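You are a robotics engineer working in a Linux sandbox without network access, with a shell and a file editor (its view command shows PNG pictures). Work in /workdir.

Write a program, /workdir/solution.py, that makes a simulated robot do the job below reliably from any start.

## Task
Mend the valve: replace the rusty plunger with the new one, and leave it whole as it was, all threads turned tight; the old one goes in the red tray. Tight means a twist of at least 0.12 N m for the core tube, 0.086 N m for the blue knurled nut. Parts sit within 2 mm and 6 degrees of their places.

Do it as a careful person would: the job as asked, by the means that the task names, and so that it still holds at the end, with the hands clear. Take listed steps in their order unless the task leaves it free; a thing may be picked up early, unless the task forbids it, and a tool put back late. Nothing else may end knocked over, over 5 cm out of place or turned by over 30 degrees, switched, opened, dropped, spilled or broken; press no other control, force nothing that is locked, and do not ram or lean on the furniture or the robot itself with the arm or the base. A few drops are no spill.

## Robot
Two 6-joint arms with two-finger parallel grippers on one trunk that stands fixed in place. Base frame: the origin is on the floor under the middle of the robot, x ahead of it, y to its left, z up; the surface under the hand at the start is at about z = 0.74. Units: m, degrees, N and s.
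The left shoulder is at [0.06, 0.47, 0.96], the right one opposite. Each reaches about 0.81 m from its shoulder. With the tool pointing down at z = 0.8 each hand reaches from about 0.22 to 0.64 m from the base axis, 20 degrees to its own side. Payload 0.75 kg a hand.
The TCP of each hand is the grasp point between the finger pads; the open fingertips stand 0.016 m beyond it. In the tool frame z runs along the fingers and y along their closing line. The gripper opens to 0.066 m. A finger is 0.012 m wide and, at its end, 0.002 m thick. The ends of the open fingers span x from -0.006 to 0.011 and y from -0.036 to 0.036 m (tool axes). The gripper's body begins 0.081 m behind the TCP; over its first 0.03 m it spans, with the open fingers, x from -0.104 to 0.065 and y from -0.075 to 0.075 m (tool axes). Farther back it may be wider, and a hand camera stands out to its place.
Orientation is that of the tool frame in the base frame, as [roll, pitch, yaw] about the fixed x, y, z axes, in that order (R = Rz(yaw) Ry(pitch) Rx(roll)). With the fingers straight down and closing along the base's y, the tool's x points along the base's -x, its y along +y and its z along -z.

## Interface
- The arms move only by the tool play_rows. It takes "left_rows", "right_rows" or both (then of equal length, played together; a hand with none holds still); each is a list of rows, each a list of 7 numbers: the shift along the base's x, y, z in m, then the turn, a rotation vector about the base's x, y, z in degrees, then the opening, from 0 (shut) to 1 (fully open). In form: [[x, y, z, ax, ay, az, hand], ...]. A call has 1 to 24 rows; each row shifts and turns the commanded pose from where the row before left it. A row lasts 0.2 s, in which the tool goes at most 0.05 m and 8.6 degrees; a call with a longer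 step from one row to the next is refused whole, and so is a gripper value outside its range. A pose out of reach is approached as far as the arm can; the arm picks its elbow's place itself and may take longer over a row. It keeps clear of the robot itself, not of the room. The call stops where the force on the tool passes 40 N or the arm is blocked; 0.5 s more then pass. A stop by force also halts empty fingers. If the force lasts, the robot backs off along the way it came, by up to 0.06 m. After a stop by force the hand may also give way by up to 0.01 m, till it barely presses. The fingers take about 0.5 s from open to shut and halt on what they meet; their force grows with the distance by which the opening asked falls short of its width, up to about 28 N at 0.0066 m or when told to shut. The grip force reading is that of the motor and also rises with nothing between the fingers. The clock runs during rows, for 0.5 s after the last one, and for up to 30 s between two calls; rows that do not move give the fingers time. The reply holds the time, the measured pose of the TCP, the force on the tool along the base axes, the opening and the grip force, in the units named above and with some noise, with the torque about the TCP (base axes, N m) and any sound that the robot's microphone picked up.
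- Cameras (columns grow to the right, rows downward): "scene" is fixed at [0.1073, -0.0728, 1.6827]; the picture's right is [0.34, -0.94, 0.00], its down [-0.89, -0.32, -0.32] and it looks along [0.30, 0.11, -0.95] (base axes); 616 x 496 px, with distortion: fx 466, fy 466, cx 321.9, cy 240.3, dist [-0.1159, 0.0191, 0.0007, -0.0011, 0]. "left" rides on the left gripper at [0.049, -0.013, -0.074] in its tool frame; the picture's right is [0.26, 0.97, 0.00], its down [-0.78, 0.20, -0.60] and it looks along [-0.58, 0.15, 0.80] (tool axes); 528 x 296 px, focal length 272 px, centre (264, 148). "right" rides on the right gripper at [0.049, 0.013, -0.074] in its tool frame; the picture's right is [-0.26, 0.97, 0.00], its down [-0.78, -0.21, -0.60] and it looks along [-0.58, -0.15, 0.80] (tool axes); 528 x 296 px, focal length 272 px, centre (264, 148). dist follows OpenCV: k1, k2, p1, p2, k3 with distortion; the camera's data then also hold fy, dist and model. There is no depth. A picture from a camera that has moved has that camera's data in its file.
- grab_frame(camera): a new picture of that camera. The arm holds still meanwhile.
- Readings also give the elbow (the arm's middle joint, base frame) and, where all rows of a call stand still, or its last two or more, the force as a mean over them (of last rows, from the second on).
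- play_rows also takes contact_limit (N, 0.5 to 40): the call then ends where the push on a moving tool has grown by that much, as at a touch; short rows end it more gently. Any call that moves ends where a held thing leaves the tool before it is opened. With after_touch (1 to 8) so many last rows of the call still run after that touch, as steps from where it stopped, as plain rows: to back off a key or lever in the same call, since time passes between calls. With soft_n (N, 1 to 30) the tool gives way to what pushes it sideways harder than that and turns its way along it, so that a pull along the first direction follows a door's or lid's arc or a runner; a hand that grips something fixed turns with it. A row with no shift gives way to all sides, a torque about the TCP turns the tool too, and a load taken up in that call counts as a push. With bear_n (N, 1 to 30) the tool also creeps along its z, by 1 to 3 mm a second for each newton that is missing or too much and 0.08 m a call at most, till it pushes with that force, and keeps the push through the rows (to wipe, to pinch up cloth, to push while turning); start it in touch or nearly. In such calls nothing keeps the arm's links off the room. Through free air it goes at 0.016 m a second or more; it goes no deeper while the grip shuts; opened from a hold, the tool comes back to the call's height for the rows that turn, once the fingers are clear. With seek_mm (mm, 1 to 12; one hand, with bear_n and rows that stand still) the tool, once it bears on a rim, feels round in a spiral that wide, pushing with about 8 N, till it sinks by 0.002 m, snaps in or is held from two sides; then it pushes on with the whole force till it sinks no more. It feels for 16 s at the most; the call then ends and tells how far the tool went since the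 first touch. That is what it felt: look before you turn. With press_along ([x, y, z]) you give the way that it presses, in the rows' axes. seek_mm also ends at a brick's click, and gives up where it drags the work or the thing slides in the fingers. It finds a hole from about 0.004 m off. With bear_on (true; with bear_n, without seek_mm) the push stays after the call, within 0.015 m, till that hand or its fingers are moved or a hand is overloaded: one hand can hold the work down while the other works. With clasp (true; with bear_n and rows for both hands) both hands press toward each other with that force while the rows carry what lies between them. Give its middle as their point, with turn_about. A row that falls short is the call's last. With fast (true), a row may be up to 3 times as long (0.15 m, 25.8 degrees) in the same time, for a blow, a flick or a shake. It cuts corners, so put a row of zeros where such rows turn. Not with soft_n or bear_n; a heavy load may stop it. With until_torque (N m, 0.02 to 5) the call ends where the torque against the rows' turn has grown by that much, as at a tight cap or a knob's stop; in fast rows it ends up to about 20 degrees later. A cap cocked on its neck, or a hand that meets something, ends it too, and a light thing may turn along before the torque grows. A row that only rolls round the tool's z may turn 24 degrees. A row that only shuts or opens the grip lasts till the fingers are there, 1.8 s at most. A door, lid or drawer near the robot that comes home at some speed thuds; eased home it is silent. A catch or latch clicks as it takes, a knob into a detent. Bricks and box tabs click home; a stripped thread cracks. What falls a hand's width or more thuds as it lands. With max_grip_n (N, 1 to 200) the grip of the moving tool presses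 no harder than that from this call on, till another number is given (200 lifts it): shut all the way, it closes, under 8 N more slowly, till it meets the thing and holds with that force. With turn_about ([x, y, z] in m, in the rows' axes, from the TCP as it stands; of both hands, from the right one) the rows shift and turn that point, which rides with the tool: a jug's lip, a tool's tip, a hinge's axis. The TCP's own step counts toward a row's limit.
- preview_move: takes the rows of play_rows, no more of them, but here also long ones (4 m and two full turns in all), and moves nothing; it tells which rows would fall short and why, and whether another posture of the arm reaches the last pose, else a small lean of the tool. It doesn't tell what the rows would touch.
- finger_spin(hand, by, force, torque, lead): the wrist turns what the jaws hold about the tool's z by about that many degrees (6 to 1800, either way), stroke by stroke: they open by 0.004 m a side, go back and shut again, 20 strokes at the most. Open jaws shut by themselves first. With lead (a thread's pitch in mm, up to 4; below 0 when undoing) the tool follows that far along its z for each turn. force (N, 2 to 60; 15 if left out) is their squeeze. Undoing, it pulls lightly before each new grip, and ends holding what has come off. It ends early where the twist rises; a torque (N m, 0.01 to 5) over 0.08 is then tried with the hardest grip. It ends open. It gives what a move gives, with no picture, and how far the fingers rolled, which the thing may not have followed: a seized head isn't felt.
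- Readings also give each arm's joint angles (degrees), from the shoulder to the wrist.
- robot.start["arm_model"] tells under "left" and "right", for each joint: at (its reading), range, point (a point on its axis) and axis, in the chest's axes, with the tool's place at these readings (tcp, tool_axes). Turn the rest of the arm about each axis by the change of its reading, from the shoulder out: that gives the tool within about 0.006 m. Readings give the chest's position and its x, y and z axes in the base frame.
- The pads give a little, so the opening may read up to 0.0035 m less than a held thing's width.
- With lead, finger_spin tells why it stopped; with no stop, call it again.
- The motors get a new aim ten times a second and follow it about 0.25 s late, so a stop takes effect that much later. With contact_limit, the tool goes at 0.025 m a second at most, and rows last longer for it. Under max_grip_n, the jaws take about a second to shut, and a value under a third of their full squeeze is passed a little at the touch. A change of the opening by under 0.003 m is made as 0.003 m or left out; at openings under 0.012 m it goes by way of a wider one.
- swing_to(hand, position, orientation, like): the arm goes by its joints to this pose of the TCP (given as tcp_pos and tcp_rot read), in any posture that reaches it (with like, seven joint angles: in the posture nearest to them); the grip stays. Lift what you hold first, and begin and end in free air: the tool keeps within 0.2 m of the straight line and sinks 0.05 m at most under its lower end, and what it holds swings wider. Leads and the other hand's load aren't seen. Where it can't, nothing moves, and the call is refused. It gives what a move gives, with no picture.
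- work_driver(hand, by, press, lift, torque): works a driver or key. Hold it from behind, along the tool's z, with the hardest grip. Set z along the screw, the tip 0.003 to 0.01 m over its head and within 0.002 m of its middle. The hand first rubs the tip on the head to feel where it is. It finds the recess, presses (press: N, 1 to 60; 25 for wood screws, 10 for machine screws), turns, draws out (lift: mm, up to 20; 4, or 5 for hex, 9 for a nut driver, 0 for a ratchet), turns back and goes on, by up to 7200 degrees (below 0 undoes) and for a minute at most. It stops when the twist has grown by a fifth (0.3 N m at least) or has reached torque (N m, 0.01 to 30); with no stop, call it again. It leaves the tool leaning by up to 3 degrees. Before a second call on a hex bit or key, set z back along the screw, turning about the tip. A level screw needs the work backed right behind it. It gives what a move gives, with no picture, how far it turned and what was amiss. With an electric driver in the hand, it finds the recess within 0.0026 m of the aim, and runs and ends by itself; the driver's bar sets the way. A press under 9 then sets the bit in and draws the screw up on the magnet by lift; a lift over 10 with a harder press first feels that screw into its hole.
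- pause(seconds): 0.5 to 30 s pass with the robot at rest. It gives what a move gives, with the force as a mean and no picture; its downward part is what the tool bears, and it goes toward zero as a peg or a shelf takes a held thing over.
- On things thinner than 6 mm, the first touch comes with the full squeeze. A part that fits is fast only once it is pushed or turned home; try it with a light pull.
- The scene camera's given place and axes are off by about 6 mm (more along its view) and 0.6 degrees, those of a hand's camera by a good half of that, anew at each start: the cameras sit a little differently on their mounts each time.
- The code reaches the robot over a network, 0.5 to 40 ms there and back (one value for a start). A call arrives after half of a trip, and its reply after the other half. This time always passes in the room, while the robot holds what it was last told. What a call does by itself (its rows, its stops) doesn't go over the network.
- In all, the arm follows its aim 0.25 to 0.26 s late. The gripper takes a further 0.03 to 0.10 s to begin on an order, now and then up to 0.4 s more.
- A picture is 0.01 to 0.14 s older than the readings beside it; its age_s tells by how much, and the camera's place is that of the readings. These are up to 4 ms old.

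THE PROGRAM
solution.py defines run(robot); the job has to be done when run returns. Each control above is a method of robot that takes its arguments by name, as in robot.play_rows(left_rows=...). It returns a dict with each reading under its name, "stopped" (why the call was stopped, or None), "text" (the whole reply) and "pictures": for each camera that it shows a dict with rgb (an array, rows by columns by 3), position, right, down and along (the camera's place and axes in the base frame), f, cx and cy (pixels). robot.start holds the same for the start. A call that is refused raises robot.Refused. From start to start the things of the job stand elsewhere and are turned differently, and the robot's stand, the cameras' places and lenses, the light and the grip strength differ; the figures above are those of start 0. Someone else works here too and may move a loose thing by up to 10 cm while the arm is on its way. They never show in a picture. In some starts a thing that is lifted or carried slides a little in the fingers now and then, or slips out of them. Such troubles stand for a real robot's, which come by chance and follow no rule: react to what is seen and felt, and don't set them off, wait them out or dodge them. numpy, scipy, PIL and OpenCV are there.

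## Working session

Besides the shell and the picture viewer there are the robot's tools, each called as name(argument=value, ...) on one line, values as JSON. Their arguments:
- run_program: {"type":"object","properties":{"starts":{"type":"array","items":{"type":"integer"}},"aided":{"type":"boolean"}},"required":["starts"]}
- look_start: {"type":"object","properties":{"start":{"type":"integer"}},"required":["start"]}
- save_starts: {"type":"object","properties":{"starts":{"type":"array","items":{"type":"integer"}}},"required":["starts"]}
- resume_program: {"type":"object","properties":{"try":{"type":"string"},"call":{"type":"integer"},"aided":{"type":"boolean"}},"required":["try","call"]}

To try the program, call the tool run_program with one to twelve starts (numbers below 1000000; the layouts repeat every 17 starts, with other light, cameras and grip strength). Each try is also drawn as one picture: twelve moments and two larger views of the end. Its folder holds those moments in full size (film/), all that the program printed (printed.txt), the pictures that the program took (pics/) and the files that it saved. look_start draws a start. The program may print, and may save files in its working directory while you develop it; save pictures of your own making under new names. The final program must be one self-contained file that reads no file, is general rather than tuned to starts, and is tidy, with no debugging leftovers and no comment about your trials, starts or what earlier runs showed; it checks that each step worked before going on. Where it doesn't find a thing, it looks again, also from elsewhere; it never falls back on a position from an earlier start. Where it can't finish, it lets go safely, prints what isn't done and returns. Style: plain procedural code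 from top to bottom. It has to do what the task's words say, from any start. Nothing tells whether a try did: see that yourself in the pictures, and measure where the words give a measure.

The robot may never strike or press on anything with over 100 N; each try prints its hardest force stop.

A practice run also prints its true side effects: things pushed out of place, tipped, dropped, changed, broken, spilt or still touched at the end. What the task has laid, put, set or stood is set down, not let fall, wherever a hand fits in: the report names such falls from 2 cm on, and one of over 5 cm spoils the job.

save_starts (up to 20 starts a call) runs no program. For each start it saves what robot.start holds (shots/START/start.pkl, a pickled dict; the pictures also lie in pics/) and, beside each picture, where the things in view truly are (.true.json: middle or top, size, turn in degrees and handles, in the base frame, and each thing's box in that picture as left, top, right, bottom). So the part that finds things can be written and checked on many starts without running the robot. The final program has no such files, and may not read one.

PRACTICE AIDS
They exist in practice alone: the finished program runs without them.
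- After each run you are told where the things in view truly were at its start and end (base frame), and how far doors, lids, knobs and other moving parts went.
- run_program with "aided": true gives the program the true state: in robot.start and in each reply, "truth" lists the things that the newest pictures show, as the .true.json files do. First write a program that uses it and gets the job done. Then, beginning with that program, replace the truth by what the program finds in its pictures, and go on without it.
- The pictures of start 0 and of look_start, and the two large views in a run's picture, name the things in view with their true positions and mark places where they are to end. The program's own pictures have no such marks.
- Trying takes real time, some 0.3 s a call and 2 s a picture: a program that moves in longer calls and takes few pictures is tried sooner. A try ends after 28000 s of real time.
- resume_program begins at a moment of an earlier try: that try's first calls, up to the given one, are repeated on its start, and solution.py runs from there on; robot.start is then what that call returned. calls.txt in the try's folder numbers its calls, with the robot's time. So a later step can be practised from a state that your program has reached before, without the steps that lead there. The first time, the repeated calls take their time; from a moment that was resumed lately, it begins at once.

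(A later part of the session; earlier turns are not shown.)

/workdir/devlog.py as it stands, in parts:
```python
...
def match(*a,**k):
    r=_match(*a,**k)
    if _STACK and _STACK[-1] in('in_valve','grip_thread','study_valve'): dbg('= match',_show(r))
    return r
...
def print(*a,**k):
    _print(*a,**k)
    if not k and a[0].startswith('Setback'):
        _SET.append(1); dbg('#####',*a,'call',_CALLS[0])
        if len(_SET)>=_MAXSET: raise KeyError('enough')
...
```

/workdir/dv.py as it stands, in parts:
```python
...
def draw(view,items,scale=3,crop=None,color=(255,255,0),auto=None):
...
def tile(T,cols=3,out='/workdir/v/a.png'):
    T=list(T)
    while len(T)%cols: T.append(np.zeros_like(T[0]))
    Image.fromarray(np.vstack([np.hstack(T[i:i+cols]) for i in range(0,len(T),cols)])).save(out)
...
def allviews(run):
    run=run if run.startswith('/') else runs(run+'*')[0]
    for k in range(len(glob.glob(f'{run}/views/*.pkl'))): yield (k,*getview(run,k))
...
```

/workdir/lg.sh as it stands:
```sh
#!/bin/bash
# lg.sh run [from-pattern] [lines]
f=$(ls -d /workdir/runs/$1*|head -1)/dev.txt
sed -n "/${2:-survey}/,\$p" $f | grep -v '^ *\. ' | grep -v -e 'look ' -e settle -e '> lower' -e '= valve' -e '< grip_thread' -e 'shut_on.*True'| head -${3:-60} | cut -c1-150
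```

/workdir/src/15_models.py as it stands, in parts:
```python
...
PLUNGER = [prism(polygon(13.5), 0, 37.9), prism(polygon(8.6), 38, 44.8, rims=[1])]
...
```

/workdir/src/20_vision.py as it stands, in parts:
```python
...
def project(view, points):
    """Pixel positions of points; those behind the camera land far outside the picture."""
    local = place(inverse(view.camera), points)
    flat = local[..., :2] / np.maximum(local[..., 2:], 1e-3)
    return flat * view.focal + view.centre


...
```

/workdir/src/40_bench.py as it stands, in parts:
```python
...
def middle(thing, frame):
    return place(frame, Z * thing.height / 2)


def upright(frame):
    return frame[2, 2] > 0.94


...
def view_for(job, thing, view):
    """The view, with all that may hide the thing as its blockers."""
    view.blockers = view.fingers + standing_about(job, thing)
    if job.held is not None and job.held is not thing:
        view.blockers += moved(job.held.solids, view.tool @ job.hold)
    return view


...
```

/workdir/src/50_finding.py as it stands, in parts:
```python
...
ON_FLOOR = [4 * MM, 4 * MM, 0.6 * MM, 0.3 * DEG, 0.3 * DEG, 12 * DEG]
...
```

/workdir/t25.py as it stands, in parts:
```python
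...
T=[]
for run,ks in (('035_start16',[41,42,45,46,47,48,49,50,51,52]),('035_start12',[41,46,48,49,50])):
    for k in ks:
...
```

View /workdir/runs/036_start9/film.png

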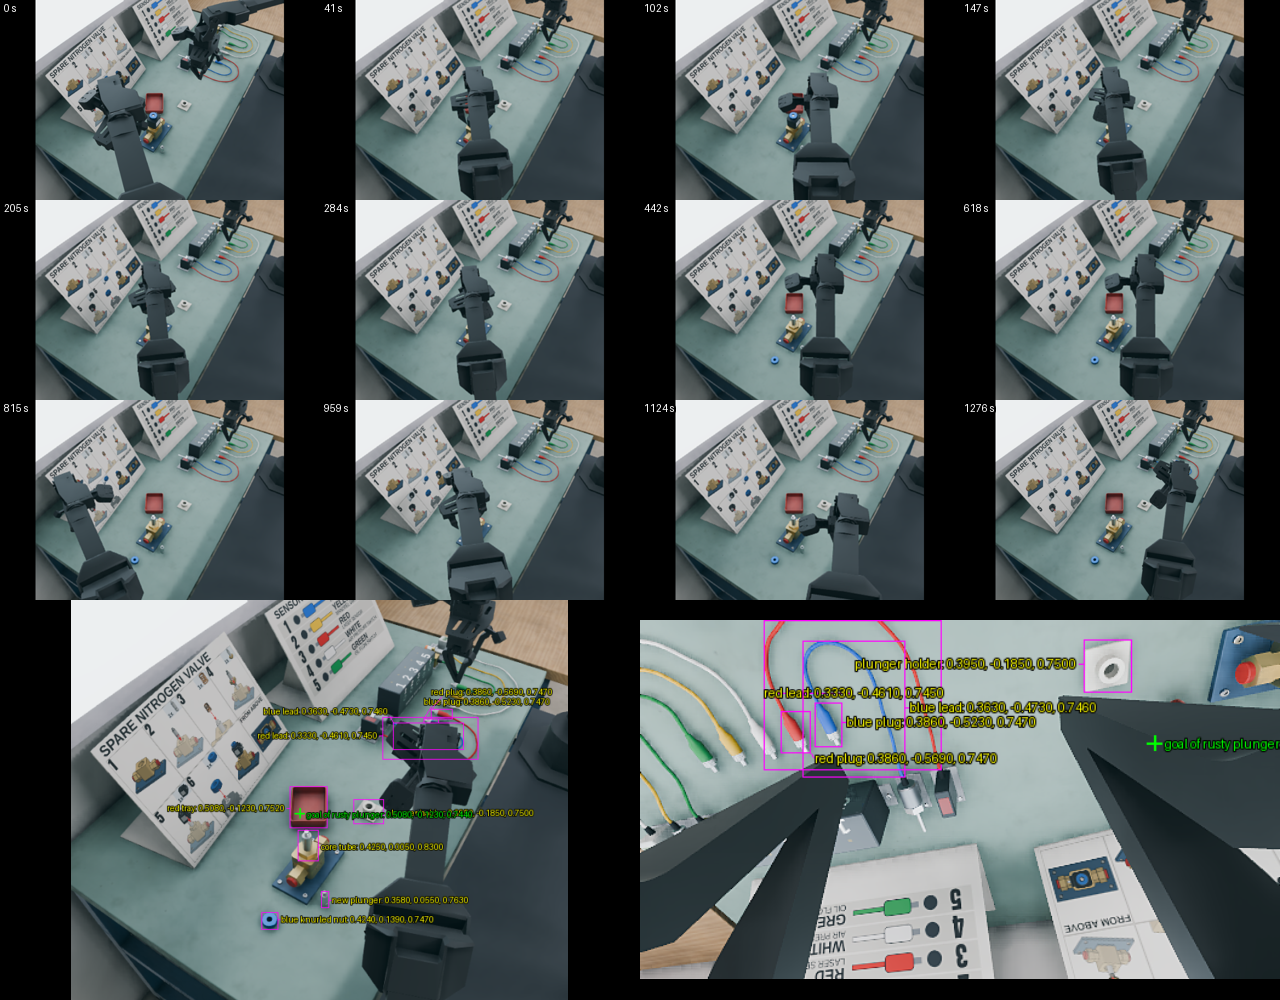

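```bash
cd /workdir; grep -n "#####" runs/036_start0/dev.txt; n=$(grep -n "#####" runs/036_start0/dev.txt | head -1 | cut -d: -f1); sed -n "$((n-22)),$((n+75))p" runs/036_start0/dev.txt | cut -c1-200
```

```text
151:##### Setback: stopped in row 4 (left hand): the held thing left the tool; the commanded pose is now the measured one call 112
378:##### Setback: stopped in row 4 (left hand): the arm was blocked; the commanded pose is now the measured one call 273
387:##### Setback: stopped in row 9 (left hand): the force on the tool passed its limit at 40 N (the readings are from after the stop); the commanded pose is now the measured one call 277
550:##### Setback: there is no room to put the spring down call 392
557:##### Setback: there is no room to put the spring down call 394
564:##### Setback: there is no room to put the spring down call 396
        .  181.7 [422.4  92.  896.3] tilt [1.  0.4] q6 -161 F [-0.4, -0.2, 1.3] Tz 0.04 op 0.0442 0.1  
        .  182.9 [422.   92.8 889.4] tilt [0.6 0.7] q6 -162 F [0.0, -0.5, 1.2] Tz 0.04 op 0.0442 0.1  
        .  184.0 [421.   93.9 883.5] tilt [0.6 0.8] q6 -161 F [0.6, -1.8, 1.1] Tz 0.1 op 0.0442 0.1  
        .  185.1 [421.5  93.6 879.3] tilt [0.4 0.4] q6 -161 F [1.7, -1.0, 1.6] Tz 0.05 op 0.0442 0.1  
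        .  186.3 [421.7  92.9 874.2] tilt [0.5 0.2] q6 -161 F [0.6, -1.3, 1.4] Tz 0.07 op 0.0442 0.0  
      < lower 9.613e-05
      .  187.2 [421.9  93.5 873.8] tilt [0.5 0.4] q6 -161 F [0.8, -1.2, 1.1] Tz -0.08 op 0.0442 0.0  
      look 18 call 105
      = valve 0.69 n301 [ 0.2  0.4  0.2  0.1  0.  -0.1]
        .  188.5 [422.2  93.2 873.7] tilt [0.3 0.2] q6 -160 F [-0.9, -0.2, 0.0] Tz 0.06 op 0.0442 0.0  
      = settle <[422.4  93.1 874.3] z[   0    0 -100] y-25> -> True
        .  189.6 [421.5  92.8 873.5] tilt [0.3 0.1] q6 -160 F [1.8, -2.3, 2.8] Tz 0.08 op 0.0269 28.2  
        .  190.5 [421.5  92.8 873.5] tilt [0.4 0. ] q6 -160 F [1.5, -2.9, 2.7] Tz 0.06 op 0.0269 28.6  
      = shut_on nut 0.028 -> True
    < grip_thread <[422.4  93.1 855.3] z[  0   0 100] y89>
    .  194.7 [421.8  92.6 874.9] tilt [-0.4  0.4] q6 159 F [2.0, -2.7, 5.2] Tz -0.06 op 0.0269 27.9  
      .  195.8 [421.8  92.6 874.9] tilt [-0.7  0.2] q6 158 F [-1.4, 2.1, -5.0] Tz -0.09 op 0.0269 28.1  
      .  197.1 [421.4  93.5 880.7] tilt [-1.3  0.7] q6 158 F [-0.7, 1.0, -8.6] Tz -0.06 op 0.0265 26.9  
    = comes_off  -> True
    .  198.2 [425.   91.5 904. ] tilt [-0.6  0.1] q6 158 F [1.3, -0.4, -2.3] Tz -0.07 op 0.0 22.1 stopped in row 4 (left hand): the held thing left the tool; the commanded pose is now the measured one
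  ! unscrew stopped in row 4 (left hand): the held thing left the tool; the commanded pose is now the measured one
! strip stopped in row 4 (left hand): the held thing left the tool; the commanded pose is now the measured one
##### Setback: stopped in row 4 (left hand): the held thing left the tool; the commanded pose is now the measured one call 112
> free_hand  call 112
  .  199.1 [425.   91.3 904.2] tilt [-0.5 -0. ] q6 158 F [2.3, -2.1, 0.9] Tz 0.04 op 0.0 21.5  
  .  200.3 [425.   91.2 904.1] tilt [-0.6 -0.1] q6 158 F [-1.3, 0.2, -0.2] Tz -0.09 op 0.0 21.9  
  .  201.4 [424.9  91.1 904.1] tilt [-0.6 -0.1] q6 158 F [0.5, 0.9, 0.6] Tz -0.07 op 0.01 0.0  
  .  202.5 [425.1  91.7 904.2] tilt [-0.6  0.1] q6 158 F [-2.1, 2.6, -1.4] Tz -0.07 op 0.01 0.0  
> strip  call 116
  > in_valve nut call 116
    .  203.9 [424.7  91.5 904.3] tilt [-0.7  0. ] q6 158 F [-2.8, 3.6, -0.3] Tz -0.11 op 0.066 0.0  
    .  210.7 [400.6 108.1 925.5] tilt [-0.2  0.1] q6 -1 F [5.0, -4.5, -0.8] Tz 0.08 op 0.066 0.1  
    .  211.7 [398.5 106.9 928.8] tilt [-0.3  0.2] q6 -1 F [0.6, -1.0, -2.7] Tz 0.07 op 0.066 0.1  
    look 19 call 121
    = valve 0.64 n323 [-0.4  0.1 -0.   0.1 -0.  -0.1]
    = match fit 0.67 m0.00 n76 <[421.6  92.6 856.8] z[  0   0 100] y89>
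  < in_valve True
  > unscrew nut call 121
    > grip_thread nut -2.793 call 121
      .  218.5 [423.4  92.4 907.2] tilt [ 0.4 -0.2] q6 -162 F [-3.3, 2.7, 0.0] Tz 0.05 op 0.066 0.1  
      .  219.5 [420.7  93.6 902.9] tilt [-0.5  0.3] q6 -162 F [-0.8, 0.0, 1.7] Tz 0.03 op 0.066 0.1  
      .  220.8 [421.4  93.3 901.5] tilt [-0.4  0.2] q6 -162 F [0.7, -0.5, 1.3] Tz 0.04 op 0.044 0.0  
      > lower <[422.1  92.8 875.4] z[   0    0 -100] y-26> call 125
        .  221.9 [422.3  93.2 895.8] tilt [-0.3  0.2] q6 -161 F [-1.3, 0.4, 1.3] Tz 0.07 op 0.044 0.0  
        .  223.1 [422.1  92.9 889.8] tilt [-0.3 -0. ] q6 -162 F [1.1, -1.3, 0.7] Tz 0.06 op 0.044 0.0  
        .  224.2 [421.7  93.2 883.3] tilt [-0.3  0. ] q6 -162 F [-1.1, 0.7, 1.6] Tz 0.03 op 0.044 0.1  
        .  225.4 [421.2  94.2 877.4] tilt [-0.5  0.2] q6 -162 F [-1.2, 0.4, 1.5] Tz 0.07 op 0.044 0.0  
        .  226.5 [421.3  93.  875.1] tilt [-0.5  0. ] q6 -162 F [-0.3, -0.7, 2.0] Tz 0.09 op 0.044 0.0  
      < lower -0.0003675
      .  227.4 [421.6  93.5 874.9] tilt [-0.5  0.1] q6 -161 F [0.8, -1.3, 0.9] Tz -0.09 op 0.044 0.1  
      look 20 call 132
      = valve 0.68 n279 [ 0.3  0.2  0.1  0.1  0.  -0. ]
        .  228.7 [421.6  92.3 874.8] tilt [-0.5 -0.2] q6 -160 F [0.4, -0.5, 1.0] Tz 0.04 op 0.044 0.1  
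        .  229.8 [421.8  94.8 874.1] tilt [-0.4  0.4] q6 -161 F [-2.3, 2.7, -0.3] Tz 0.09 op 0.044 0.1  
        .  231.0 [421.4  94.1 875.1] tilt [-0.6  0.4] q6 -161 F [-3.8, 2.7, -0.6] Tz 0.05 op 0.044 0.0  
        .  232.1 [422.5  93.1 875.4] tilt [-0.3  0. ] q6 -161 F [-3.8, 2.9, -0.5] Tz 0.01 op 0.044 0.1  
      = settle <[422.5  92.9 875.6] z[   0    0 -100] y-25> -> True
        .  233.2 [422.1  92.3 875.6] tilt [-0.3  0. ] q6 -161 F [-2.8, 2.1, 0.5] Tz -0.01 op 0.0268 27.8  
        .  234.2 [422.1  92.3 875.6] tilt [-0.2  0.1] q6 -161 F [-3.2, 2.3, 0.5] Tz 0.01 op 0.0268 28.2  
      = shut_on nut 0.028 -> True
    < grip_thread <[422.5  92.9 856.6] z[  0   0 100] y89>
    .  238.3 [422.1  92.1 876.6] tilt [-0.5 -0. ] q6 159 F [-2.3, 1.8, -1.2] Tz -0.09 op 0.0268 28.1  
      .  239.4 [422.1  92.1 876.6] tilt [-0.6 -0. ] q6 158 F [-1.1, 2.2, -0.6] Tz -0.09 op 0.0268 27.6  
      .  240.8 [421.6  92.6 878.2] tilt [-0.8  0.2] q6 159 F [-1.0, 2.1, -12.8] Tz -0.07 op 0.0268 27.8  
    = comes_off  -> False
    .  241.9 [421.7  92.8 878.3] tilt [-0.9  0.3] q6 158 F [1.0, 0.4, -8.4] Tz -0.07 op 0.0267 27.6  
    .  243.1 [420.2  92.9 878.8] tilt [-1.3  0.4] q6 158 F [-1.1, 1.0, -2.1] Tz -0.02 op 0.0437 0.0  
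    > grip_thread nut -2.793 call 143
      .  247.0 [424.3  92.2 883.9] tilt [-0.4  0.4] q6 -159 F [1.5, -1.3, -0.2] Tz 0.09 op 0.0437 0.1  
      look 21 call 145
      = valve 0.70 n287 [0.  0.3 0.3 0.  0.1 0. ]
        .  248.0 [423.5  91.8 879.9] tilt [-0.4  0. ] q6 -159 F [0.1, 0.0, 1.0] Tz 0.07 op 0.0437 0.0  
        .  249.2 [423.6  92.  875.1] tilt [-0.6  0.1] q6 -159 F [-1.9, 2.3, 0.9] Tz 0.07 op 0.0437 0.0  
        .  250.3 [423.8  91.3 876.6] tilt [-0.6  0.1] q6 -159 F [2.0, -2.0, 0.5] Tz 0.07 op 0.0437 0.1  
        .  251.4 [422.7  92.5 876.7] tilt [-0.9  0.5] q6 -159 F [1.2, -1.0, 0.1] Tz 0.11 op 0.0437 0.0  
      = settle <[422.3  93.  877. ] z[   0    0 -100] y-23> -> True
        .  252.6 [422.4  92.1 876.5] tilt [-0.9  0.5] q6 -159 F [3.3, -3.9, 1.5] Tz 0.09 op 0.0267 27.7  
        .  253.5 [422.4  92.1 876.5] tilt [-0.9  0.5] q6 -159 F [3.1, -4.2, 1.0] Tz 0.06 op 0.0267 28.2  
      = shut_on nut 0.028 -> True
    < grip_thread <[422.3  93.  858. ] z[  0   0 100] y89>
    .  257.5 [422.4  91.7 878.2] tilt [-1.1  0.3] q6 159 F [3.0, -3.2, 1.2] Tz -0.06 op 0.0262 28.5  
      .  258.6 [422.4  91.6 878.2] tilt [-1.1  0.3] q6 159 F [1.5, -0.8, 0.4] Tz -0.09 op 0.0262 28.5  
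      .  259.9 [422.2  91.9 879.1] tilt [-1.3  0.5] q6 159 F [-1.9, 2.5, -13.5] Tz -0.08 op 0.0262 27.8  
    = comes_off  -> False
    .  261.1 [422.2  92.  879.5] tilt [-1.4  0.5] q6 158 F [-0.9, 1.8, -7.7] Tz -0.07 op 0.0262 27.7  
    .  262.2 [420.8  92.2 879.9] tilt [-1.7  0.6] q6 158 F [0.0, -1.2, -2.4] Tz -0.05 op 0.0442 0.0  
    > grip_thread nut -2.793 call 156
      .  266.1 [423.7  91.2 884.5] tilt [-1.1  0.5] q6 -159 F [2.9, -2.9, -0.4] Tz 0.05 op 0.0442 0.0  
      look 22 call 158
      = valve 0.68 n309 [0.4 0.3 0.2 0.  0.  0. ]
        .  267.2 [422.9  93.6 876.7] tilt [0.  0.4] q6 -159 F [5.9, -4.8, -1.1] Tz -0.05 op 0.0442 0.1  
        .  268.3 [422.1  94.1 879.3] tilt [0.2 0.4] q6 -158 F [3.9, -2.3, -1.3] Tz 0.06 op 0.0442 0.1  
        .  269.5 [422.8  93.1 879.3] tilt [0.4 0.3] q6 -158 F [4.1, -5.0, 0.3] Tz 0.09 op 0.0442 0.0  
        .  270.6 [421.9  93.7 877.3] tilt [0.3 0.3] q6 -158 F [2.6, -4.7, 0.0] Tz 0.07 op 0.0442 0.0  
        .  271.7 [421.9  93.3 877.4] tilt [0.3 0.2] q6 -159 F [-0.5, 0.4, -0.8] Tz 0.05 op 0.0442 0.2  
      = settle <[422.5  93.1 878.3] z[   0    0 -100] y-23> -> True
        .  272.9 [421.2  92.7 877.7] tilt [0.4 0.3] q6 -159 F [0.9, 0.4, -0.7] Tz 0.01 op 0.0269 28.2  
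        .  273.8 [421.2  92.7 877.7] tilt [0.4 0.3] q6 -159 F [-0.2, -1.1, 0.0] Tz 0.0 op 0.0269 28.1  
```

```bash
cd /workdir; sed -n "355,400p" runs/036_start0/dev.txt | cut -c1-260; grep -n "#####" runs/036_start16/dev.txt;  ./lg.sh 036_start16 '> rebuild' 70
```

```text
      .  402.8 [421.2  92.9 820.5] tilt [-0.5  0.3] q6 -161 F [3.5, -2.0, -0.5] Tz -0.07 op 0.0528 0.1  
      look 29 call 261
      = valve 0.58 n422 [ 0.3  0.5  0.6  0.1  0.1 -0.2]
      = match fit 0.69 m0.00 n314 <[422.3  93.2 795.8] z[  1   0 100] y89>
        .  404.9 [420.8  93.8 818.3] tilt [-0.3  0.3] q6 -137 F [2.4, -2.3, -1.3] Tz -0.09 op 0.0528 0.0  
        .  406.0 [420.   95.1 818.5] tilt [-0.4  0.9] q6 -136 F [0.1, 0.6, -1.8] Tz 0.05 op 0.0528 0.0  
        .  407.0 [421.   93.1 819.2] tilt [-0.3  0.2] q6 -137 F [2.3, -2.0, -2.1] Tz 0.04 op 0.0528 0.2  
        .  408.1 [422.1  92.8 821. ] tilt [-0.4  0.1] q6 -137 F [0.7, -1.7, -3.1] Tz 0.04 op 0.0528 0.1  
      = settle <[422.4  93.2 821. ] z[   0    0 -100] y-1> -> True
        .  409.2 [422.   92.7 821.2] tilt [-0.4  0.1] q6 -137 F [-1.2, -0.2, -2.2] Tz 0.03 op 0.0354 27.5  
        .  410.2 [422.   92.7 821.2] tilt [-0.4  0.1] q6 -137 F [-1.4, 0.6, -2.1] Tz 0.08 op 0.0354 28.3  
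      = shut_on core tube 0.036 -> True
    < grip_thread <[422.4  93.2 796. ] z[  0   0 100] y89>
    .  413.9 [422.2  92.7 822.8] tilt [-1.4 -0.2] q6 159 F [2.8, -5.3, 0.1] Tz -0.1 op 0.0355 28.1  
      .  415.1 [422.2  92.7 823. ] tilt [-1.9 -0.2] q6 158 F [0.0, 1.1, -5.3] Tz -0.12 op 0.0355 28.0  
      .  416.4 [422.   93.2 828.3] tilt [-2.7  0.3] q6 158 F [-3.6, 4.0, -12.4] Tz -0.14 op 0.0355 27.8  
    = comes_off  -> True
    .  418.8 [421.8  92.8 845.6] tilt [-4.   1.6] q6 158 F [3.2, -3.4, -37.0] Tz 0.01 op 0.0177 28.0  
  > park  call 271
    .  420.8 [422.5  92.  873.7] tilt [-5.3  2.7] q6 158 F [12.4, -10.3, -19.6] Tz -0.05 op 0.0089 28.2  
    .  422.1 [422.9  92.3 874.6] tilt [-5.2  1.6] q6 148 F [-4.7, 4.1, -2.6] Tz -0.1 op 0.0089 28.4 stopped in row 4 (left hand): the arm was blocked; the commanded pose is now the measured one stops so far: 1
  ! park stopped in row 4 (left hand): the arm was blocked; the commanded pose is now the measured one
! strip stopped in row 4 (left hand): the arm was blocked; the commanded pose is now the measured one
##### Setback: stopped in row 4 (left hand): the arm was blocked; the commanded pose is now the measured one call 273
> free_hand  call 273
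  .  423.0 [422.9  92.3 874.6] tilt [-5.2  1.7] q6 148 F [-3.0, 5.0, -2.2] Tz -0.1 op 0.0089 27.5  stops so far: 1
  .  423.9 [422.8  92.4 875.4] tilt [-5.3  2. ] q6 148 F [-1.9, 1.9, -9.4] Tz -0.09 op 0.0088 27.9  stops so far: 1
  > park  call 275
    .  426.0 [422.9  92.6 876.5] tilt [-5.4  2.1] q6 148 F [-2.8, 2.7, -11.1] Tz -0.09 op 0.0087 28.3  stops so far: 1
    .  428.2 [422.2  98.1 881.3] tilt [-1.1 -0.1] q6 111 F [-4.7, 3.9, 1.0] Tz -0.08 op 0.0 15.6 stopped in row 9 (left hand): the force on the tool passed its limit at 40 N (the readings are from after the stop); the commanded pose is now the measured one sto
  ! park stopped in row 9 (left hand): the force on the tool passed its limit at 40 N (the readings are from after the stop); the commanded pose is now the measured one
! free_hand stopped in row 9 (left hand): the force on the tool passed its limit at 40 N (the readings are from after the stop); the commanded pose is now the measured one
##### Setback: stopped in row 9 (left hand): the force on the tool passed its limit at 40 N (the readings are from after the stop); the commanded pose is now the measured one call 277
> free_hand  call 277
  .  429.1 [422.3  98.  881.4] tilt [-1.2 -0. ] q6 111 F [-4.4, 4.3, 0.3] Tz -0.09 op 0.0 15.0  stops so far: 2, the hardest at 40 N
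  .  430.2 [422.6  97.2 881.4] tilt [-1.1 -0.3] q6 111 F [-1.6, 0.3, 1.3] Tz -0.05 op 0.0 14.9  stops so far: 2, the hardest at 40 N
  .  431.2 [422.3  97.5 881.4] tilt [-1.2 -0.2] q6 111 F [-2.3, 3.1, 1.2] Tz -0.09 op 0.008 0.1  stops so far: 2, the hardest at 40 N
  .  432.3 [423.   97.  881.3] tilt [-1.1 -0.3] q6 112 F [-1.6, 1.5, 0.9] Tz -0.06 op 0.008 0.1  stops so far: 2, the hardest at 40 N
> strip  call 281
  > in_valve core tube call 281
    .  433.7 [422.3  97.6 881.4] tilt [-1.3 -0. ] q6 112 F [-4.5, 4.1, 0.2] Tz -0.01 op 0.0656 0.1  stops so far: 2, the hardest at 40 N
    .  438.5 [401.3 106.6 890.2] tilt [0.4 0.1] q6 -1 F [5.2, -5.3, -1.6] Tz 0.12 op 0.0656 0.1  stops so far: 2, the hardest at 40 N
    .  439.4 [399.1 106.8 896.7] tilt [-0.2  0.4] q6 -1 F [0.9, -1.5, -2.9] Tz 0.07 op 0.0656 0.0  stops so far: 2, the hardest at 40 N
    look 30 call 285
    = valve 0.58 n438 [-0.   0.3  0.2  0.1 -0.1  0. ]
    = match fit 0.63 m0.00 n156 <[422.1  92.7 796.2] z[  0   0 100] y116>
573:##### Setback: the new plunger lies another way than it seemed to call 407
648:##### Setback: stopped in row 2 (left hand): the force on the tool passed its limit at 40 N (the readings are from after the stop); the commanded pose is now the measured one call 464
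680:##### Setback: the new plunger lies another way than it seemed to call 481
746:##### Setback: the new plunger is not where it was call 519
792:##### Setback: the new plunger is not where it was call 543
843:##### Setback: the new plunger is not where it was call 574
> rebuild  call 394
  > refit new plunger call 394
    > fetch new plunger 0 call 394
      > shift new plunger call 394
        = best_hold new plunger -> (16.62, <[24.3  0.  33.2] z[-71   0 -71] y180>)
        = best_hold new plunger -> (3.769, <[-26.4   0.   12.5] z[100   0   0] y117>)
        > take new plunger <[-26.4   0.   12.5] z[100   0   0] y117> call 394
          > grasp new plunger <[-26.4   0.   12.5] z[100   0   0] y117> call 394
            = convincing fit 0.53 m0.35 n48 <[382.3 205.3 746.8] z[71 70  0] y-129> -> True
            = convincing fit 0.54 m0.23 n86 <[380.8 205.2 746.1] z[71 70  0] y43> -> True
          ! grasp the new plunger lies another way than it seemed to
        ! take the new plunger lies another way than it seemed to
      ! shift the new plunger lies another way than it seemed to
    ! fetch the new plunger lies another way than it seemed to
  ! refit the new plunger lies another way than it seemed to
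! rebuild the new plunger lies another way than it seemed to
##### Setback: the new plunger lies another way than it seemed to call 407
> free_hand  call 407
> rebuild  call 408
  > refit new plunger call 408
    > fetch new plunger 0 call 408
      > shift new plunger call 408
        = best_hold new plunger -> (5.749, <[-17.1   0.   33.2] z[ 71   0 -71] y0>)
        = best_hold new plunger -> (0.7485, <[33.6  0.  12.5] z[-100    0    0] y180>)
        > take new plunger <[33.6  0.  12.5] z[-100    0    0] y180> call 408
          > grasp new plunger <[33.6  0.  12.5] z[-100    0    0] y180> call 408
            = convincing fit 0.46 m0.23 n32 <[409.3 231.4 746.2] z[-72 -70   0] y-132> -> True
            = convincing fit 0.57 m0.15 n83 <[376.1 200.2 746. ] z[70 71  0] y-133> -> True
            ! lower stopped in row 2 (left hand): the force on the tool passed its limit at 40 N (the readings are from after the stop); the commanded
          ! grasp stopped in row 2 (left hand): the force on the tool passed its limit at 40 N (the readings are from after the stop); the commanded p
        ! take stopped in row 2 (left hand): the force on the tool passed its limit at 40 N (the readings are from after the stop); the commanded pose
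      ! shift stopped in row 2 (left hand): the force on the tool passed its limit at 40 N (the readings are from after the stop); the commanded pose 
    ! fetch stopped in row 2 (left hand): the force on the tool passed its limit at 40 N (the readings are from after the stop); the commanded pose is
  ! refit stopped in row 2 (left hand): the force on the tool passed its limit at 40 N (the readings are from after the stop); the commanded pose is n
! rebuild stopped in row 2 (left hand): the force on the tool passed its limit at 40 N (the readings are from after the stop); the commanded pose is n
##### Setback: stopped in row 2 (left hand): the force on the tool passed its limit at 40 N (the readings are from after the stop); the commanded pose
> free_hand  call 464
> rebuild  call 465
  > refit new plunger call 465
    > fetch new plunger 0 call 465
      > shift new plunger call 465
        = best_hold new plunger -> (5.211, <[27.8  0.  29.4] z[-82   0 -57] y180>)
        = best_hold new plunger -> (0.6815, <[33.6  0.  12.5] z[-100    0    0] y180>)
        > take new plunger <[33.6  0.  12.5] z[-100    0    0] y180> call 465
          > grasp new plunger <[33.6  0.  12.5] z[-100    0    0] y180> call 465
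            = convincing fit 0.53 m0.30 n43 <[409.5 232.1 745.9] z[-71 -71   0] y5> -> True
            = convincing fit 0.55 m0.25 n85 <[408.3 232.5 745.7] z[-71 -70   0] y44> -> True
          ! grasp the new plunger lies another way than it seemed to
        ! take the new plunger lies another way than it seemed to
      ! shift the new plunger lies another way than it seemed to
    ! fetch the new plunger lies another way than it seemed to
  ! refit the new plunger lies another way than it seemed to
! rebuild the new plunger lies another way than it seemed to
##### Setback: the new plunger lies another way than it seemed to call 481
> free_hand  call 481
> rebuild  call 482
  > refit new plunger call 482
    > fetch new plunger 0 call 482
      > shift new plunger call 482
        = best_hold new plunger -> (16.22, <[24.3  0.  33.2] z[-71   0 -71] y180>)
        = best_hold new plunger -> (3.482, <[-26.4   0.   12.5] z[100   0   0] y117>)
        > take new plunger <[-26.4   0.   12.5] z[100   0   0] y117> call 482
          > grasp new plunger <[-26.4   0.   12.5] z[100   0   0] y117> call 482
            = convincing fit 0.46 m0.24 n45 <[409.4 231.4 746. ] z[-72 -69   0] y42> -> True
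            = convincing fit 0.57 m0.38 n45 <[409.7 232.7 746.3] z[-71 -70   0] y38> -> True
            < lower 0.0003577
          < grasp <[-26.1  -1.9  12.6] z[100   0  -1] y0>
        > park  call 500
          = hold new plunger True <[-25.7  -0.3  10. ] z[100   0  -3] y-0> chg [ 0.3 -0.3 -2.6  0.   1.3  0. ]
          = is_clear  -> True
```

```bash
cd /workdir; sed -n "586,646p" runs/036_start16/dev.txt | cut -c1-160; ./lg.sh 036_start16 'park  call 500' 50
```

```text
            .  600.3 [407.4 227.1 845.4] tilt [ 0.4 -0.1] q6 75 F [-3.1, 2.9, 1.1] Tz -0.03 op 0.0658 0.1  
            .  601.2 [405.5 228.5 843.4] tilt [0.1 0.1] q6 76 F [2.8, -1.1, -0.8] Tz -0.07 op 0.0658 0.1  
            look 42 call 414
            = convincing fit 0.46 m0.23 n32 <[409.3 231.4 746.2] z[-72 -70   0] y-132> -> True
            .  608.8 [382.5 206.3 841.9] tilt [-0.4 -0. ] q6 -100 F [3.6, -3.3, -1.2] Tz 0.05 op 0.0658 0.1  
            .  609.7 [383.1 207.2 843.8] tilt [-0.1  0.2] q6 -100 F [0.9, -2.0, -2.5] Tz 0.1 op 0.0658 0.0  
            .  610.8 [383.5 207.7 844.6] tilt [-0.   0.4] q6 -100 F [-0.9, 0.5, -2.1] Tz -0.02 op 0.0266 0.0  
            .  612.3 [387.1 207.5 780.3] tilt [ 0.2 -0.3] q6 -101 F [0.8, -0.4, 2.5] Tz 0.03 op 0.0266 0.1  
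            look 43 call 420
            = convincing fit 0.57 m0.15 n83 <[376.1 200.2 746. ] z[70 71  0] y-133> -> True
            > lower <[399.8 224.1 764.7] z[   0    0 -100] y-135> call 420
              .  615.0 [390.2 219.9 777.1] tilt [-0.8  2.4] q6 -175 F [2.1, -0.4, 1.8] Tz 0.07 op 0.0264 0.0  left hand out of reach, approached as far as the a
              .  615.8 [389.5 219.5 776.7] tilt [-0.6  2.7] q6 -175 F [1.7, 0.5, 1.4] Tz 0.08 op 0.0264 0.0  left hand out of reach, approached as far as the ar
              .  616.5 [389.  219.  776.7] tilt [-0.4  3. ] q6 -175 F [0.6, 1.0, 1.5] Tz 0.03 op 0.0264 0.0  left hand out of reach, approached as far as the ar
              .  617.3 [388.7 218.6 776.7] tilt [-0.2  3.3] q6 -175 F [2.1, 1.9, 1.8] Tz 0.01 op 0.0264 0.1  left hand out of reach, approached as far as the ar
              .  618.0 [389.1 219.1 776.8] tilt [0.2 3.9] q6 -175 F [1.5, 3.8, 3.4] Tz 0.13 op 0.0262 0.0  left hand out of reach, approached as far as the arm 
              .  618.7 [389.3 219.7 776.8] tilt [0.3 4.5] q6 -175 F [-0.5, 3.9, 4.9] Tz 0.13 op 0.026 0.0  left hand out of reach, approached as far as the arm 
              .  619.4 [389.7 219.9 777.1] tilt [0.5 5.1] q6 -175 F [0.9, 4.0, 4.1] Tz 0.13 op 0.0257 0.1  left hand out of reach, approached as far as the arm 
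              .  620.1 [390.4 220.3 777.3] tilt [1.  5.6] q6 -175 F [2.1, 3.4, 4.3] Tz 0.14 op 0.0255 0.1  left hand out of reach, approached as far as the arm 
              .  620.9 [391.  220.2 777.7] tilt [1.4 6. ] q6 -175 F [2.5, 4.8, 6.6] Tz 0.11 op 0.0253 0.0  left hand out of reach, approached as far as the arm 
              .  621.6 [391.3 220.3 778.1] tilt [1.7 6.5] q6 -175 F [3.5, 4.9, 5.5] Tz 0.26 op 0.0253 0.0  left hand out of reach, approached as far as the arm 
              .  622.3 [392.2 220.5 778.5] tilt [2.2 7.1] q6 -175 F [4.3, 4.1, 6.6] Tz 0.26 op 0.0251 0.2  left hand out of reach, approached as far as the arm 
              .  623.1 [392.5 220.7 778.9] tilt [2.2 7.7] q6 -175 F [4.1, 5.5, 9.2] Tz 0.3 op 0.0249 0.0  left hand out of reach, approached as far as the arm c
              .  623.8 [393.2 220.7 779. ] tilt [2.7 8.1] q6 -175 F [6.4, 4.4, 7.9] Tz 0.22 op 0.0246 0.1  left hand out of reach, approached as far as the arm 
              .  624.5 [393.6 220.8 779.3] tilt [3.1 8.5] q6 -175 F [6.6, 5.5, 8.6] Tz 0.33 op 0.0246 0.1  left hand out of reach, approached as far as the arm 
              .  625.2 [394.  220.8 779.9] tilt [3.4 8.8] q6 -175 F [6.3, 5.1, 9.7] Tz 0.35 op 0.0244 0.0  left hand out of reach, approached as far as the arm 
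              .  626.0 [394.2 220.9 780.2] tilt [3.4 9.3] q6 -175 F [7.2, 6.0, 9.2] Tz 0.35 op 0.0244 0.1  left hand out of reach, approached as far as the arm 
              .  626.7 [394.7 221.  780.3] tilt [3.7 9.7] q6 -175 F [7.4, 6.6, 10.6] Tz 0.31 op 0.0242 0.2  left hand out of reach, approached as far as the arm
              .  627.4 [395.2 221.1 780.7] tilt [ 4.1 10.2] q6 -175 F [8.7, 6.5, 12.8] Tz 0.32 op 0.024 0.2  left hand out of reach, approached as far as the ar
              .  628.1 [395.2 221.3 781.2] tilt [ 4.2 10.8] q6 -175 F [6.6, 8.3, 14.1] Tz 0.32 op 0.0238 0.1  left hand out of reach, approached as far as the a
              .  628.9 [395.7 221.3 781.5] tilt [ 4.5 11.3] q6 -175 F [8.6, 5.9, 14.0] Tz 0.3 op 0.0235 0.0  left hand out of reach, approached as far as the ar
              .  629.6 [395.8 221.4 781.6] tilt [ 4.7 11.6] q6 -175 F [8.9, 7.6, 15.0] Tz 0.32 op 0.0233 0.1  left hand out of reach, approached as far as the a
              .  630.3 [396.2 221.4 781.8] tilt [ 5.  11.7] q6 -175 F [9.1, 7.0, 15.1] Tz 0.44 op 0.0233 0.0  left hand out of reach, approached as far as the a
              .  631.0 [396.6 221.  782.3] tilt [ 5.4 12.1] q6 -175 F [10.3, 7.7, 14.6] Tz 0.51 op 0.0231 0.0  left hand out of reach, approached as far as the 
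              .  631.7 [397.1 221.1 782.7] tilt [ 5.7 12.6] q6 -175 F [10.8, 6.6, 16.3] Tz 0.46 op 0.0229 0.0  left hand out of reach, approached as far as the 
              .  632.5 [397.5 221.3 782.7] tilt [ 6.  12.7] q6 -175 F [11.6, 7.5, 17.1] Tz 0.48 op 0.0229 0.1  left hand out of reach, approached as far as the 
              .  633.2 [398.4 221.3 783.3] tilt [ 6.6 13.2] q6 -175 F [12.0, 7.0, 17.6] Tz 0.43 op 0.0227 0.0  left hand out of reach, approached as far as the 
              .  633.9 [398.4 221.2 783.3] tilt [ 6.6 13.2] q6 -175 F [13.4, 6.8, 17.6] Tz 0.54 op 0.0224 0.0  left hand out of reach, approached as far as the 
              .  634.6 [398.8 221.1 783.8] tilt [ 7.1 13.6] q6 -175 F [13.3, 7.5, 17.3] Tz 0.56 op 0.0222 0.1  left hand out of reach, approached as far as the 
              .  635.3 [399.1 221.1 784.1] tilt [ 7.5 13.8] q6 -175 F [15.4, 6.8, 18.7] Tz 0.65 op 0.022 0.0  left hand out of reach, approached as far as the a
              .  636.0 [399.4 221.2 784.4] tilt [ 7.8 14.1] q6 -174 F [15.8, 6.7, 19.9] Tz 0.6 op 0.022 0.1  left hand out of reach, approached as far as the ar
              .  636.8 [399.6 221.3 784.6] tilt [ 8.  14.3] q6 -174 F [16.8, 8.2, 19.4] Tz 0.75 op 0.0218 0.2  left hand out of reach, approached as far as the 
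              .  637.5 [400.1 221.3 784.9] tilt [ 8.6 14.7] q6 -174 F [18.3, 7.2, 20.2] Tz 0.74 op 0.0216 0.1  left hand out of reach, approached as far as the 
              .  638.2 [400.4 221.2 785.1] tilt [ 8.8 14.9] q6 -174 F [19.1, 6.5, 19.9] Tz 0.66 op 0.0213 0.1  left hand out of reach, approached as far as the 
              .  638.9 [400.5 221.1 785.2] tilt [ 8.9 14.9] q6 -174 F [20.0, 5.8, 21.7] Tz 0.8 op 0.0211 0.0  left hand out of reach, approached as far as the a
              .  639.6 [400.9 220.8 785.5] tilt [ 9.3 15.3] q6 -174 F [19.7, 6.2, 21.0] Tz 0.81 op 0.0209 0.0  left hand out of reach, approached as far as the 
              .  640.3 [401.1 220.7 785.6] tilt [ 9.6 15.4] q6 -174 F [23.0, 4.8, 22.0] Tz 0.8 op 0.0209 0.0  left hand out of reach, approached as far as the a
              .  641.1 [401.3 220.5 785.7] tilt [ 9.8 15.4] q6 -174 F [22.3, 4.9, 25.4] Tz 0.72 op 0.0205 0.0  left hand out of reach, approached as far as the 
              .  641.8 [401.3 220.5 785.7] tilt [ 9.8 15.4] q6 -174 F [23.0, 5.1, 26.0] Tz 0.89 op 0.0202 0.0  left hand out of reach, approached as far as the 
              .  642.5 [401.5 220.6 785.9] tilt [10.2 15.6] q6 -174 F [23.9, 5.1, 24.1] Tz 0.86 op 0.0205 0.1  left hand out of reach, approached as far as the 
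              .  643.2 [401.8 220.4 785.8] tilt [10.4 15.6] q6 -174 F [24.3, 4.0, 28.3] Tz 0.82 op 0.0198 0.0  left hand out of reach, approached as far as the 
              .  643.9 [401.7 220.3 785.8] tilt [10.5 15.5] q6 -174 F [25.9, 4.4, 27.5] Tz 0.81 op 0.0198 0.0  left hand out of reach, approached as far as the 
              .  644.6 [401.9 220.2 786.1] tilt [11.1 15.7] q6 -174 F [25.4, 4.4, 28.1] Tz 0.84 op 0.0196 0.1  left hand out of reach, approached as far as the 
              .  645.4 [402.1 220.1 785.9] tilt [11.3 15.5] q6 -174 F [28.1, 3.7, 27.6] Tz 1.04 op 0.0194 0.0  left hand out of reach, approached as far as the 
              .  646.4 [404.7 221.9 787. ] tilt [11.5 15.4] q6 -174 F [0.3, 1.1, 1.4] Tz 0.04 op 0.026 0.0 stopped in row 2 (left hand): the force on the tool p
            ! lower stopped in row 2 (left hand): the force on the tool passed its limit at 40 N (the readings are from after the stop); the commanded pose is n
          ! grasp stopped in row 2 (left hand): the force on the tool passed its limit at 40 N (the readings are from after the stop); the commanded pose is now
        ! take stopped in row 2 (left hand): the force on the tool passed its limit at 40 N (the readings are from after the stop); the commanded pose is now th
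      ! shift stopped in row 2 (left hand): the force on the tool passed its limit at 40 N (the readings are from after the stop); the commanded pose is now the
    ! fetch stopped in row 2 (left hand): the force on the tool passed its limit at 40 N (the readings are from after the stop); the commanded pose is now the m
  ! refit stopped in row 2 (left hand): the force on the tool passed its limit at 40 N (the readings are from after the stop); the commanded pose is now the mea
        > park  call 500
          = hold new plunger True <[-25.7  -0.3  10. ] z[100   0  -3] y-0> chg [ 0.3 -0.3 -2.6  0.   1.3  0. ]
          = is_clear  -> True
          > put_down <[283.6 244.  746.9] z[  0 100   1] y90> call 504
            < lower 0.009063
            = convincing fit 0.32 m0.21 n86 <[287.  284.9 746.7] z[  -7 -100    1] y-105> -> False
          ! put_down the new plunger is not where it was
        ! park the new plunger is not where it was
      ! shift the new plunger is not where it was
    ! fetch the new plunger is not where it was
  ! refit the new plunger is not where it was
! rebuild the new plunger is not where it was
##### Setback: the new plunger is not where it was call 519
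> free_hand  call 519
> rebuild  call 520
  > refit new plunger call 520
    > hunt new plunger call 520
      > recognise new plunger call 534
        = leads new plunger -> fit 0.54 m0.45 n149 <[284.7 281.4 746.6] z[  -2 -100    0] y88> | fit 0.06 m0.01 n30 <[292.8 488.9 740.1] z[  0   0 100
        = leads new plunger -> fit 0.39 m0.30 n108 <[285.2 281.2 746.1] z[-17 -98   0] y82> | fit 0.14 m0.01 n22 <[451.1 -23.7 746.9] z[-18  98   0] y
        = convincing fit 0.39 m0.30 n108 <[285.2 281.2 746.1] z[-17 -98   0] y82> -> True
      < recognise True
    > fetch new plunger 0 call 540
      > shift new plunger call 540
        = best_hold new plunger -> (7.038, <[26.1  0.  31.4] z[-77   0 -64] y180>)
        = best_hold new plunger -> (3.259, <[-26.4   0.   12.5] z[100   0   0] y117>)
        > take new plunger <[-26.4   0.   12.5] z[100   0   0] y117> call 540
          > grasp new plunger <[-26.4   0.   12.5] z[100   0   0] y117> call 540
            = convincing fit 0.32 m0.18 n62 <[286.3 281.  746.2] z[-20 -98   0] y82> -> False
          ! grasp the new plunger is not where it was
        ! take the new plunger is not where it was
      ! shift the new plunger is not where it was
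    ! fetch the new plunger is not where it was
  ! refit the new plunger is not where it was
! rebuild the new plunger is not where it was
##### Setback: the new plunger is not where it was call 543
> free_hand  call 543
> rebuild  call 544
  > refit new plunger call 544
    > hunt new plunger call 544
      > recognise new plunger call 558
        = leads new plunger -> fit 0.43 m0.36 n150 <[281.1 281.7 747.1] z[   9 -100    0] y-84> | fit 0.17 m0.04 n97 <[223.  421.8 739.9] z[  0   0 10
        = leads new plunger -> fit 0.45 m0.35 n108 <[281.4 281.6 746.8] z[   9 -100    0] y101> | fit 0.34 m0.10 n55 <[429.9 420.9 746.8] z[ 23 -97   
        = convincing fit 0.45 m0.35 n108 <[281.4 281.6 746.8] z[   9 -100    0] y101> -> True
      < recognise True
    > fetch new plunger 0 call 564
      > shift new plunger call 564
        = best_hold new plunger -> (10.69, <[26.1  0.  31.4] z[-77   0 -64] y180>)
        = best_hold new plunger -> (0.6609, <[33.6  0.  12.5] z[-100    0    0] y180>)
        > take new plunger <[33.6  0.  12.5] z[-100    0    0] y180> call 564
```

```bash
cd /workdir; cat > t26.py <<'E'
from dv import *
T=[]
for run in ('035_start16','036_start16','036_start12','035_start12'):
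  for k,job,v in allviews(run):
    if job.new.pose is not None and not upright(job.new.pose) and v.stack[-1] in('grasp','put_down') and job.old.pose is not None:
        view_for(job,job.new,v)
        f=match(v,PLUNGER,[job.new.pose],10,ON_FLOOR)
        if f.count<20: continue
        im=draw(v,[(PLUNGER,f.pose)],3.0,auto=(260,300)); im2=draw(v,[(PLUNGER,f.pose)],3.0,auto=(260,300),color=(0,0,0))
        px=project(v,middle(job.new,f.pose)); big=cv2.resize(v.image.astype(np.uint8),None,fx=3,fy=3,interpolation=cv2.INTER_CUBIC); big=np.pad(big,((300,300),(300,300),(0,0))); x,y=(px*3+300).astype(int); im=np.ascontiguousarray(big[y-150:y+150,x-110:x+110][::-1,::-1])
        cv2.putText(im,f'{run[2:3]}_{run[-2:]}:{k} {f.score:.2f}',(5,20),0,.6,(255,255,0),2); T.append(im)
print(len(T)); tile(T[:28],7)
E
python t26.py
```

```text
27
```

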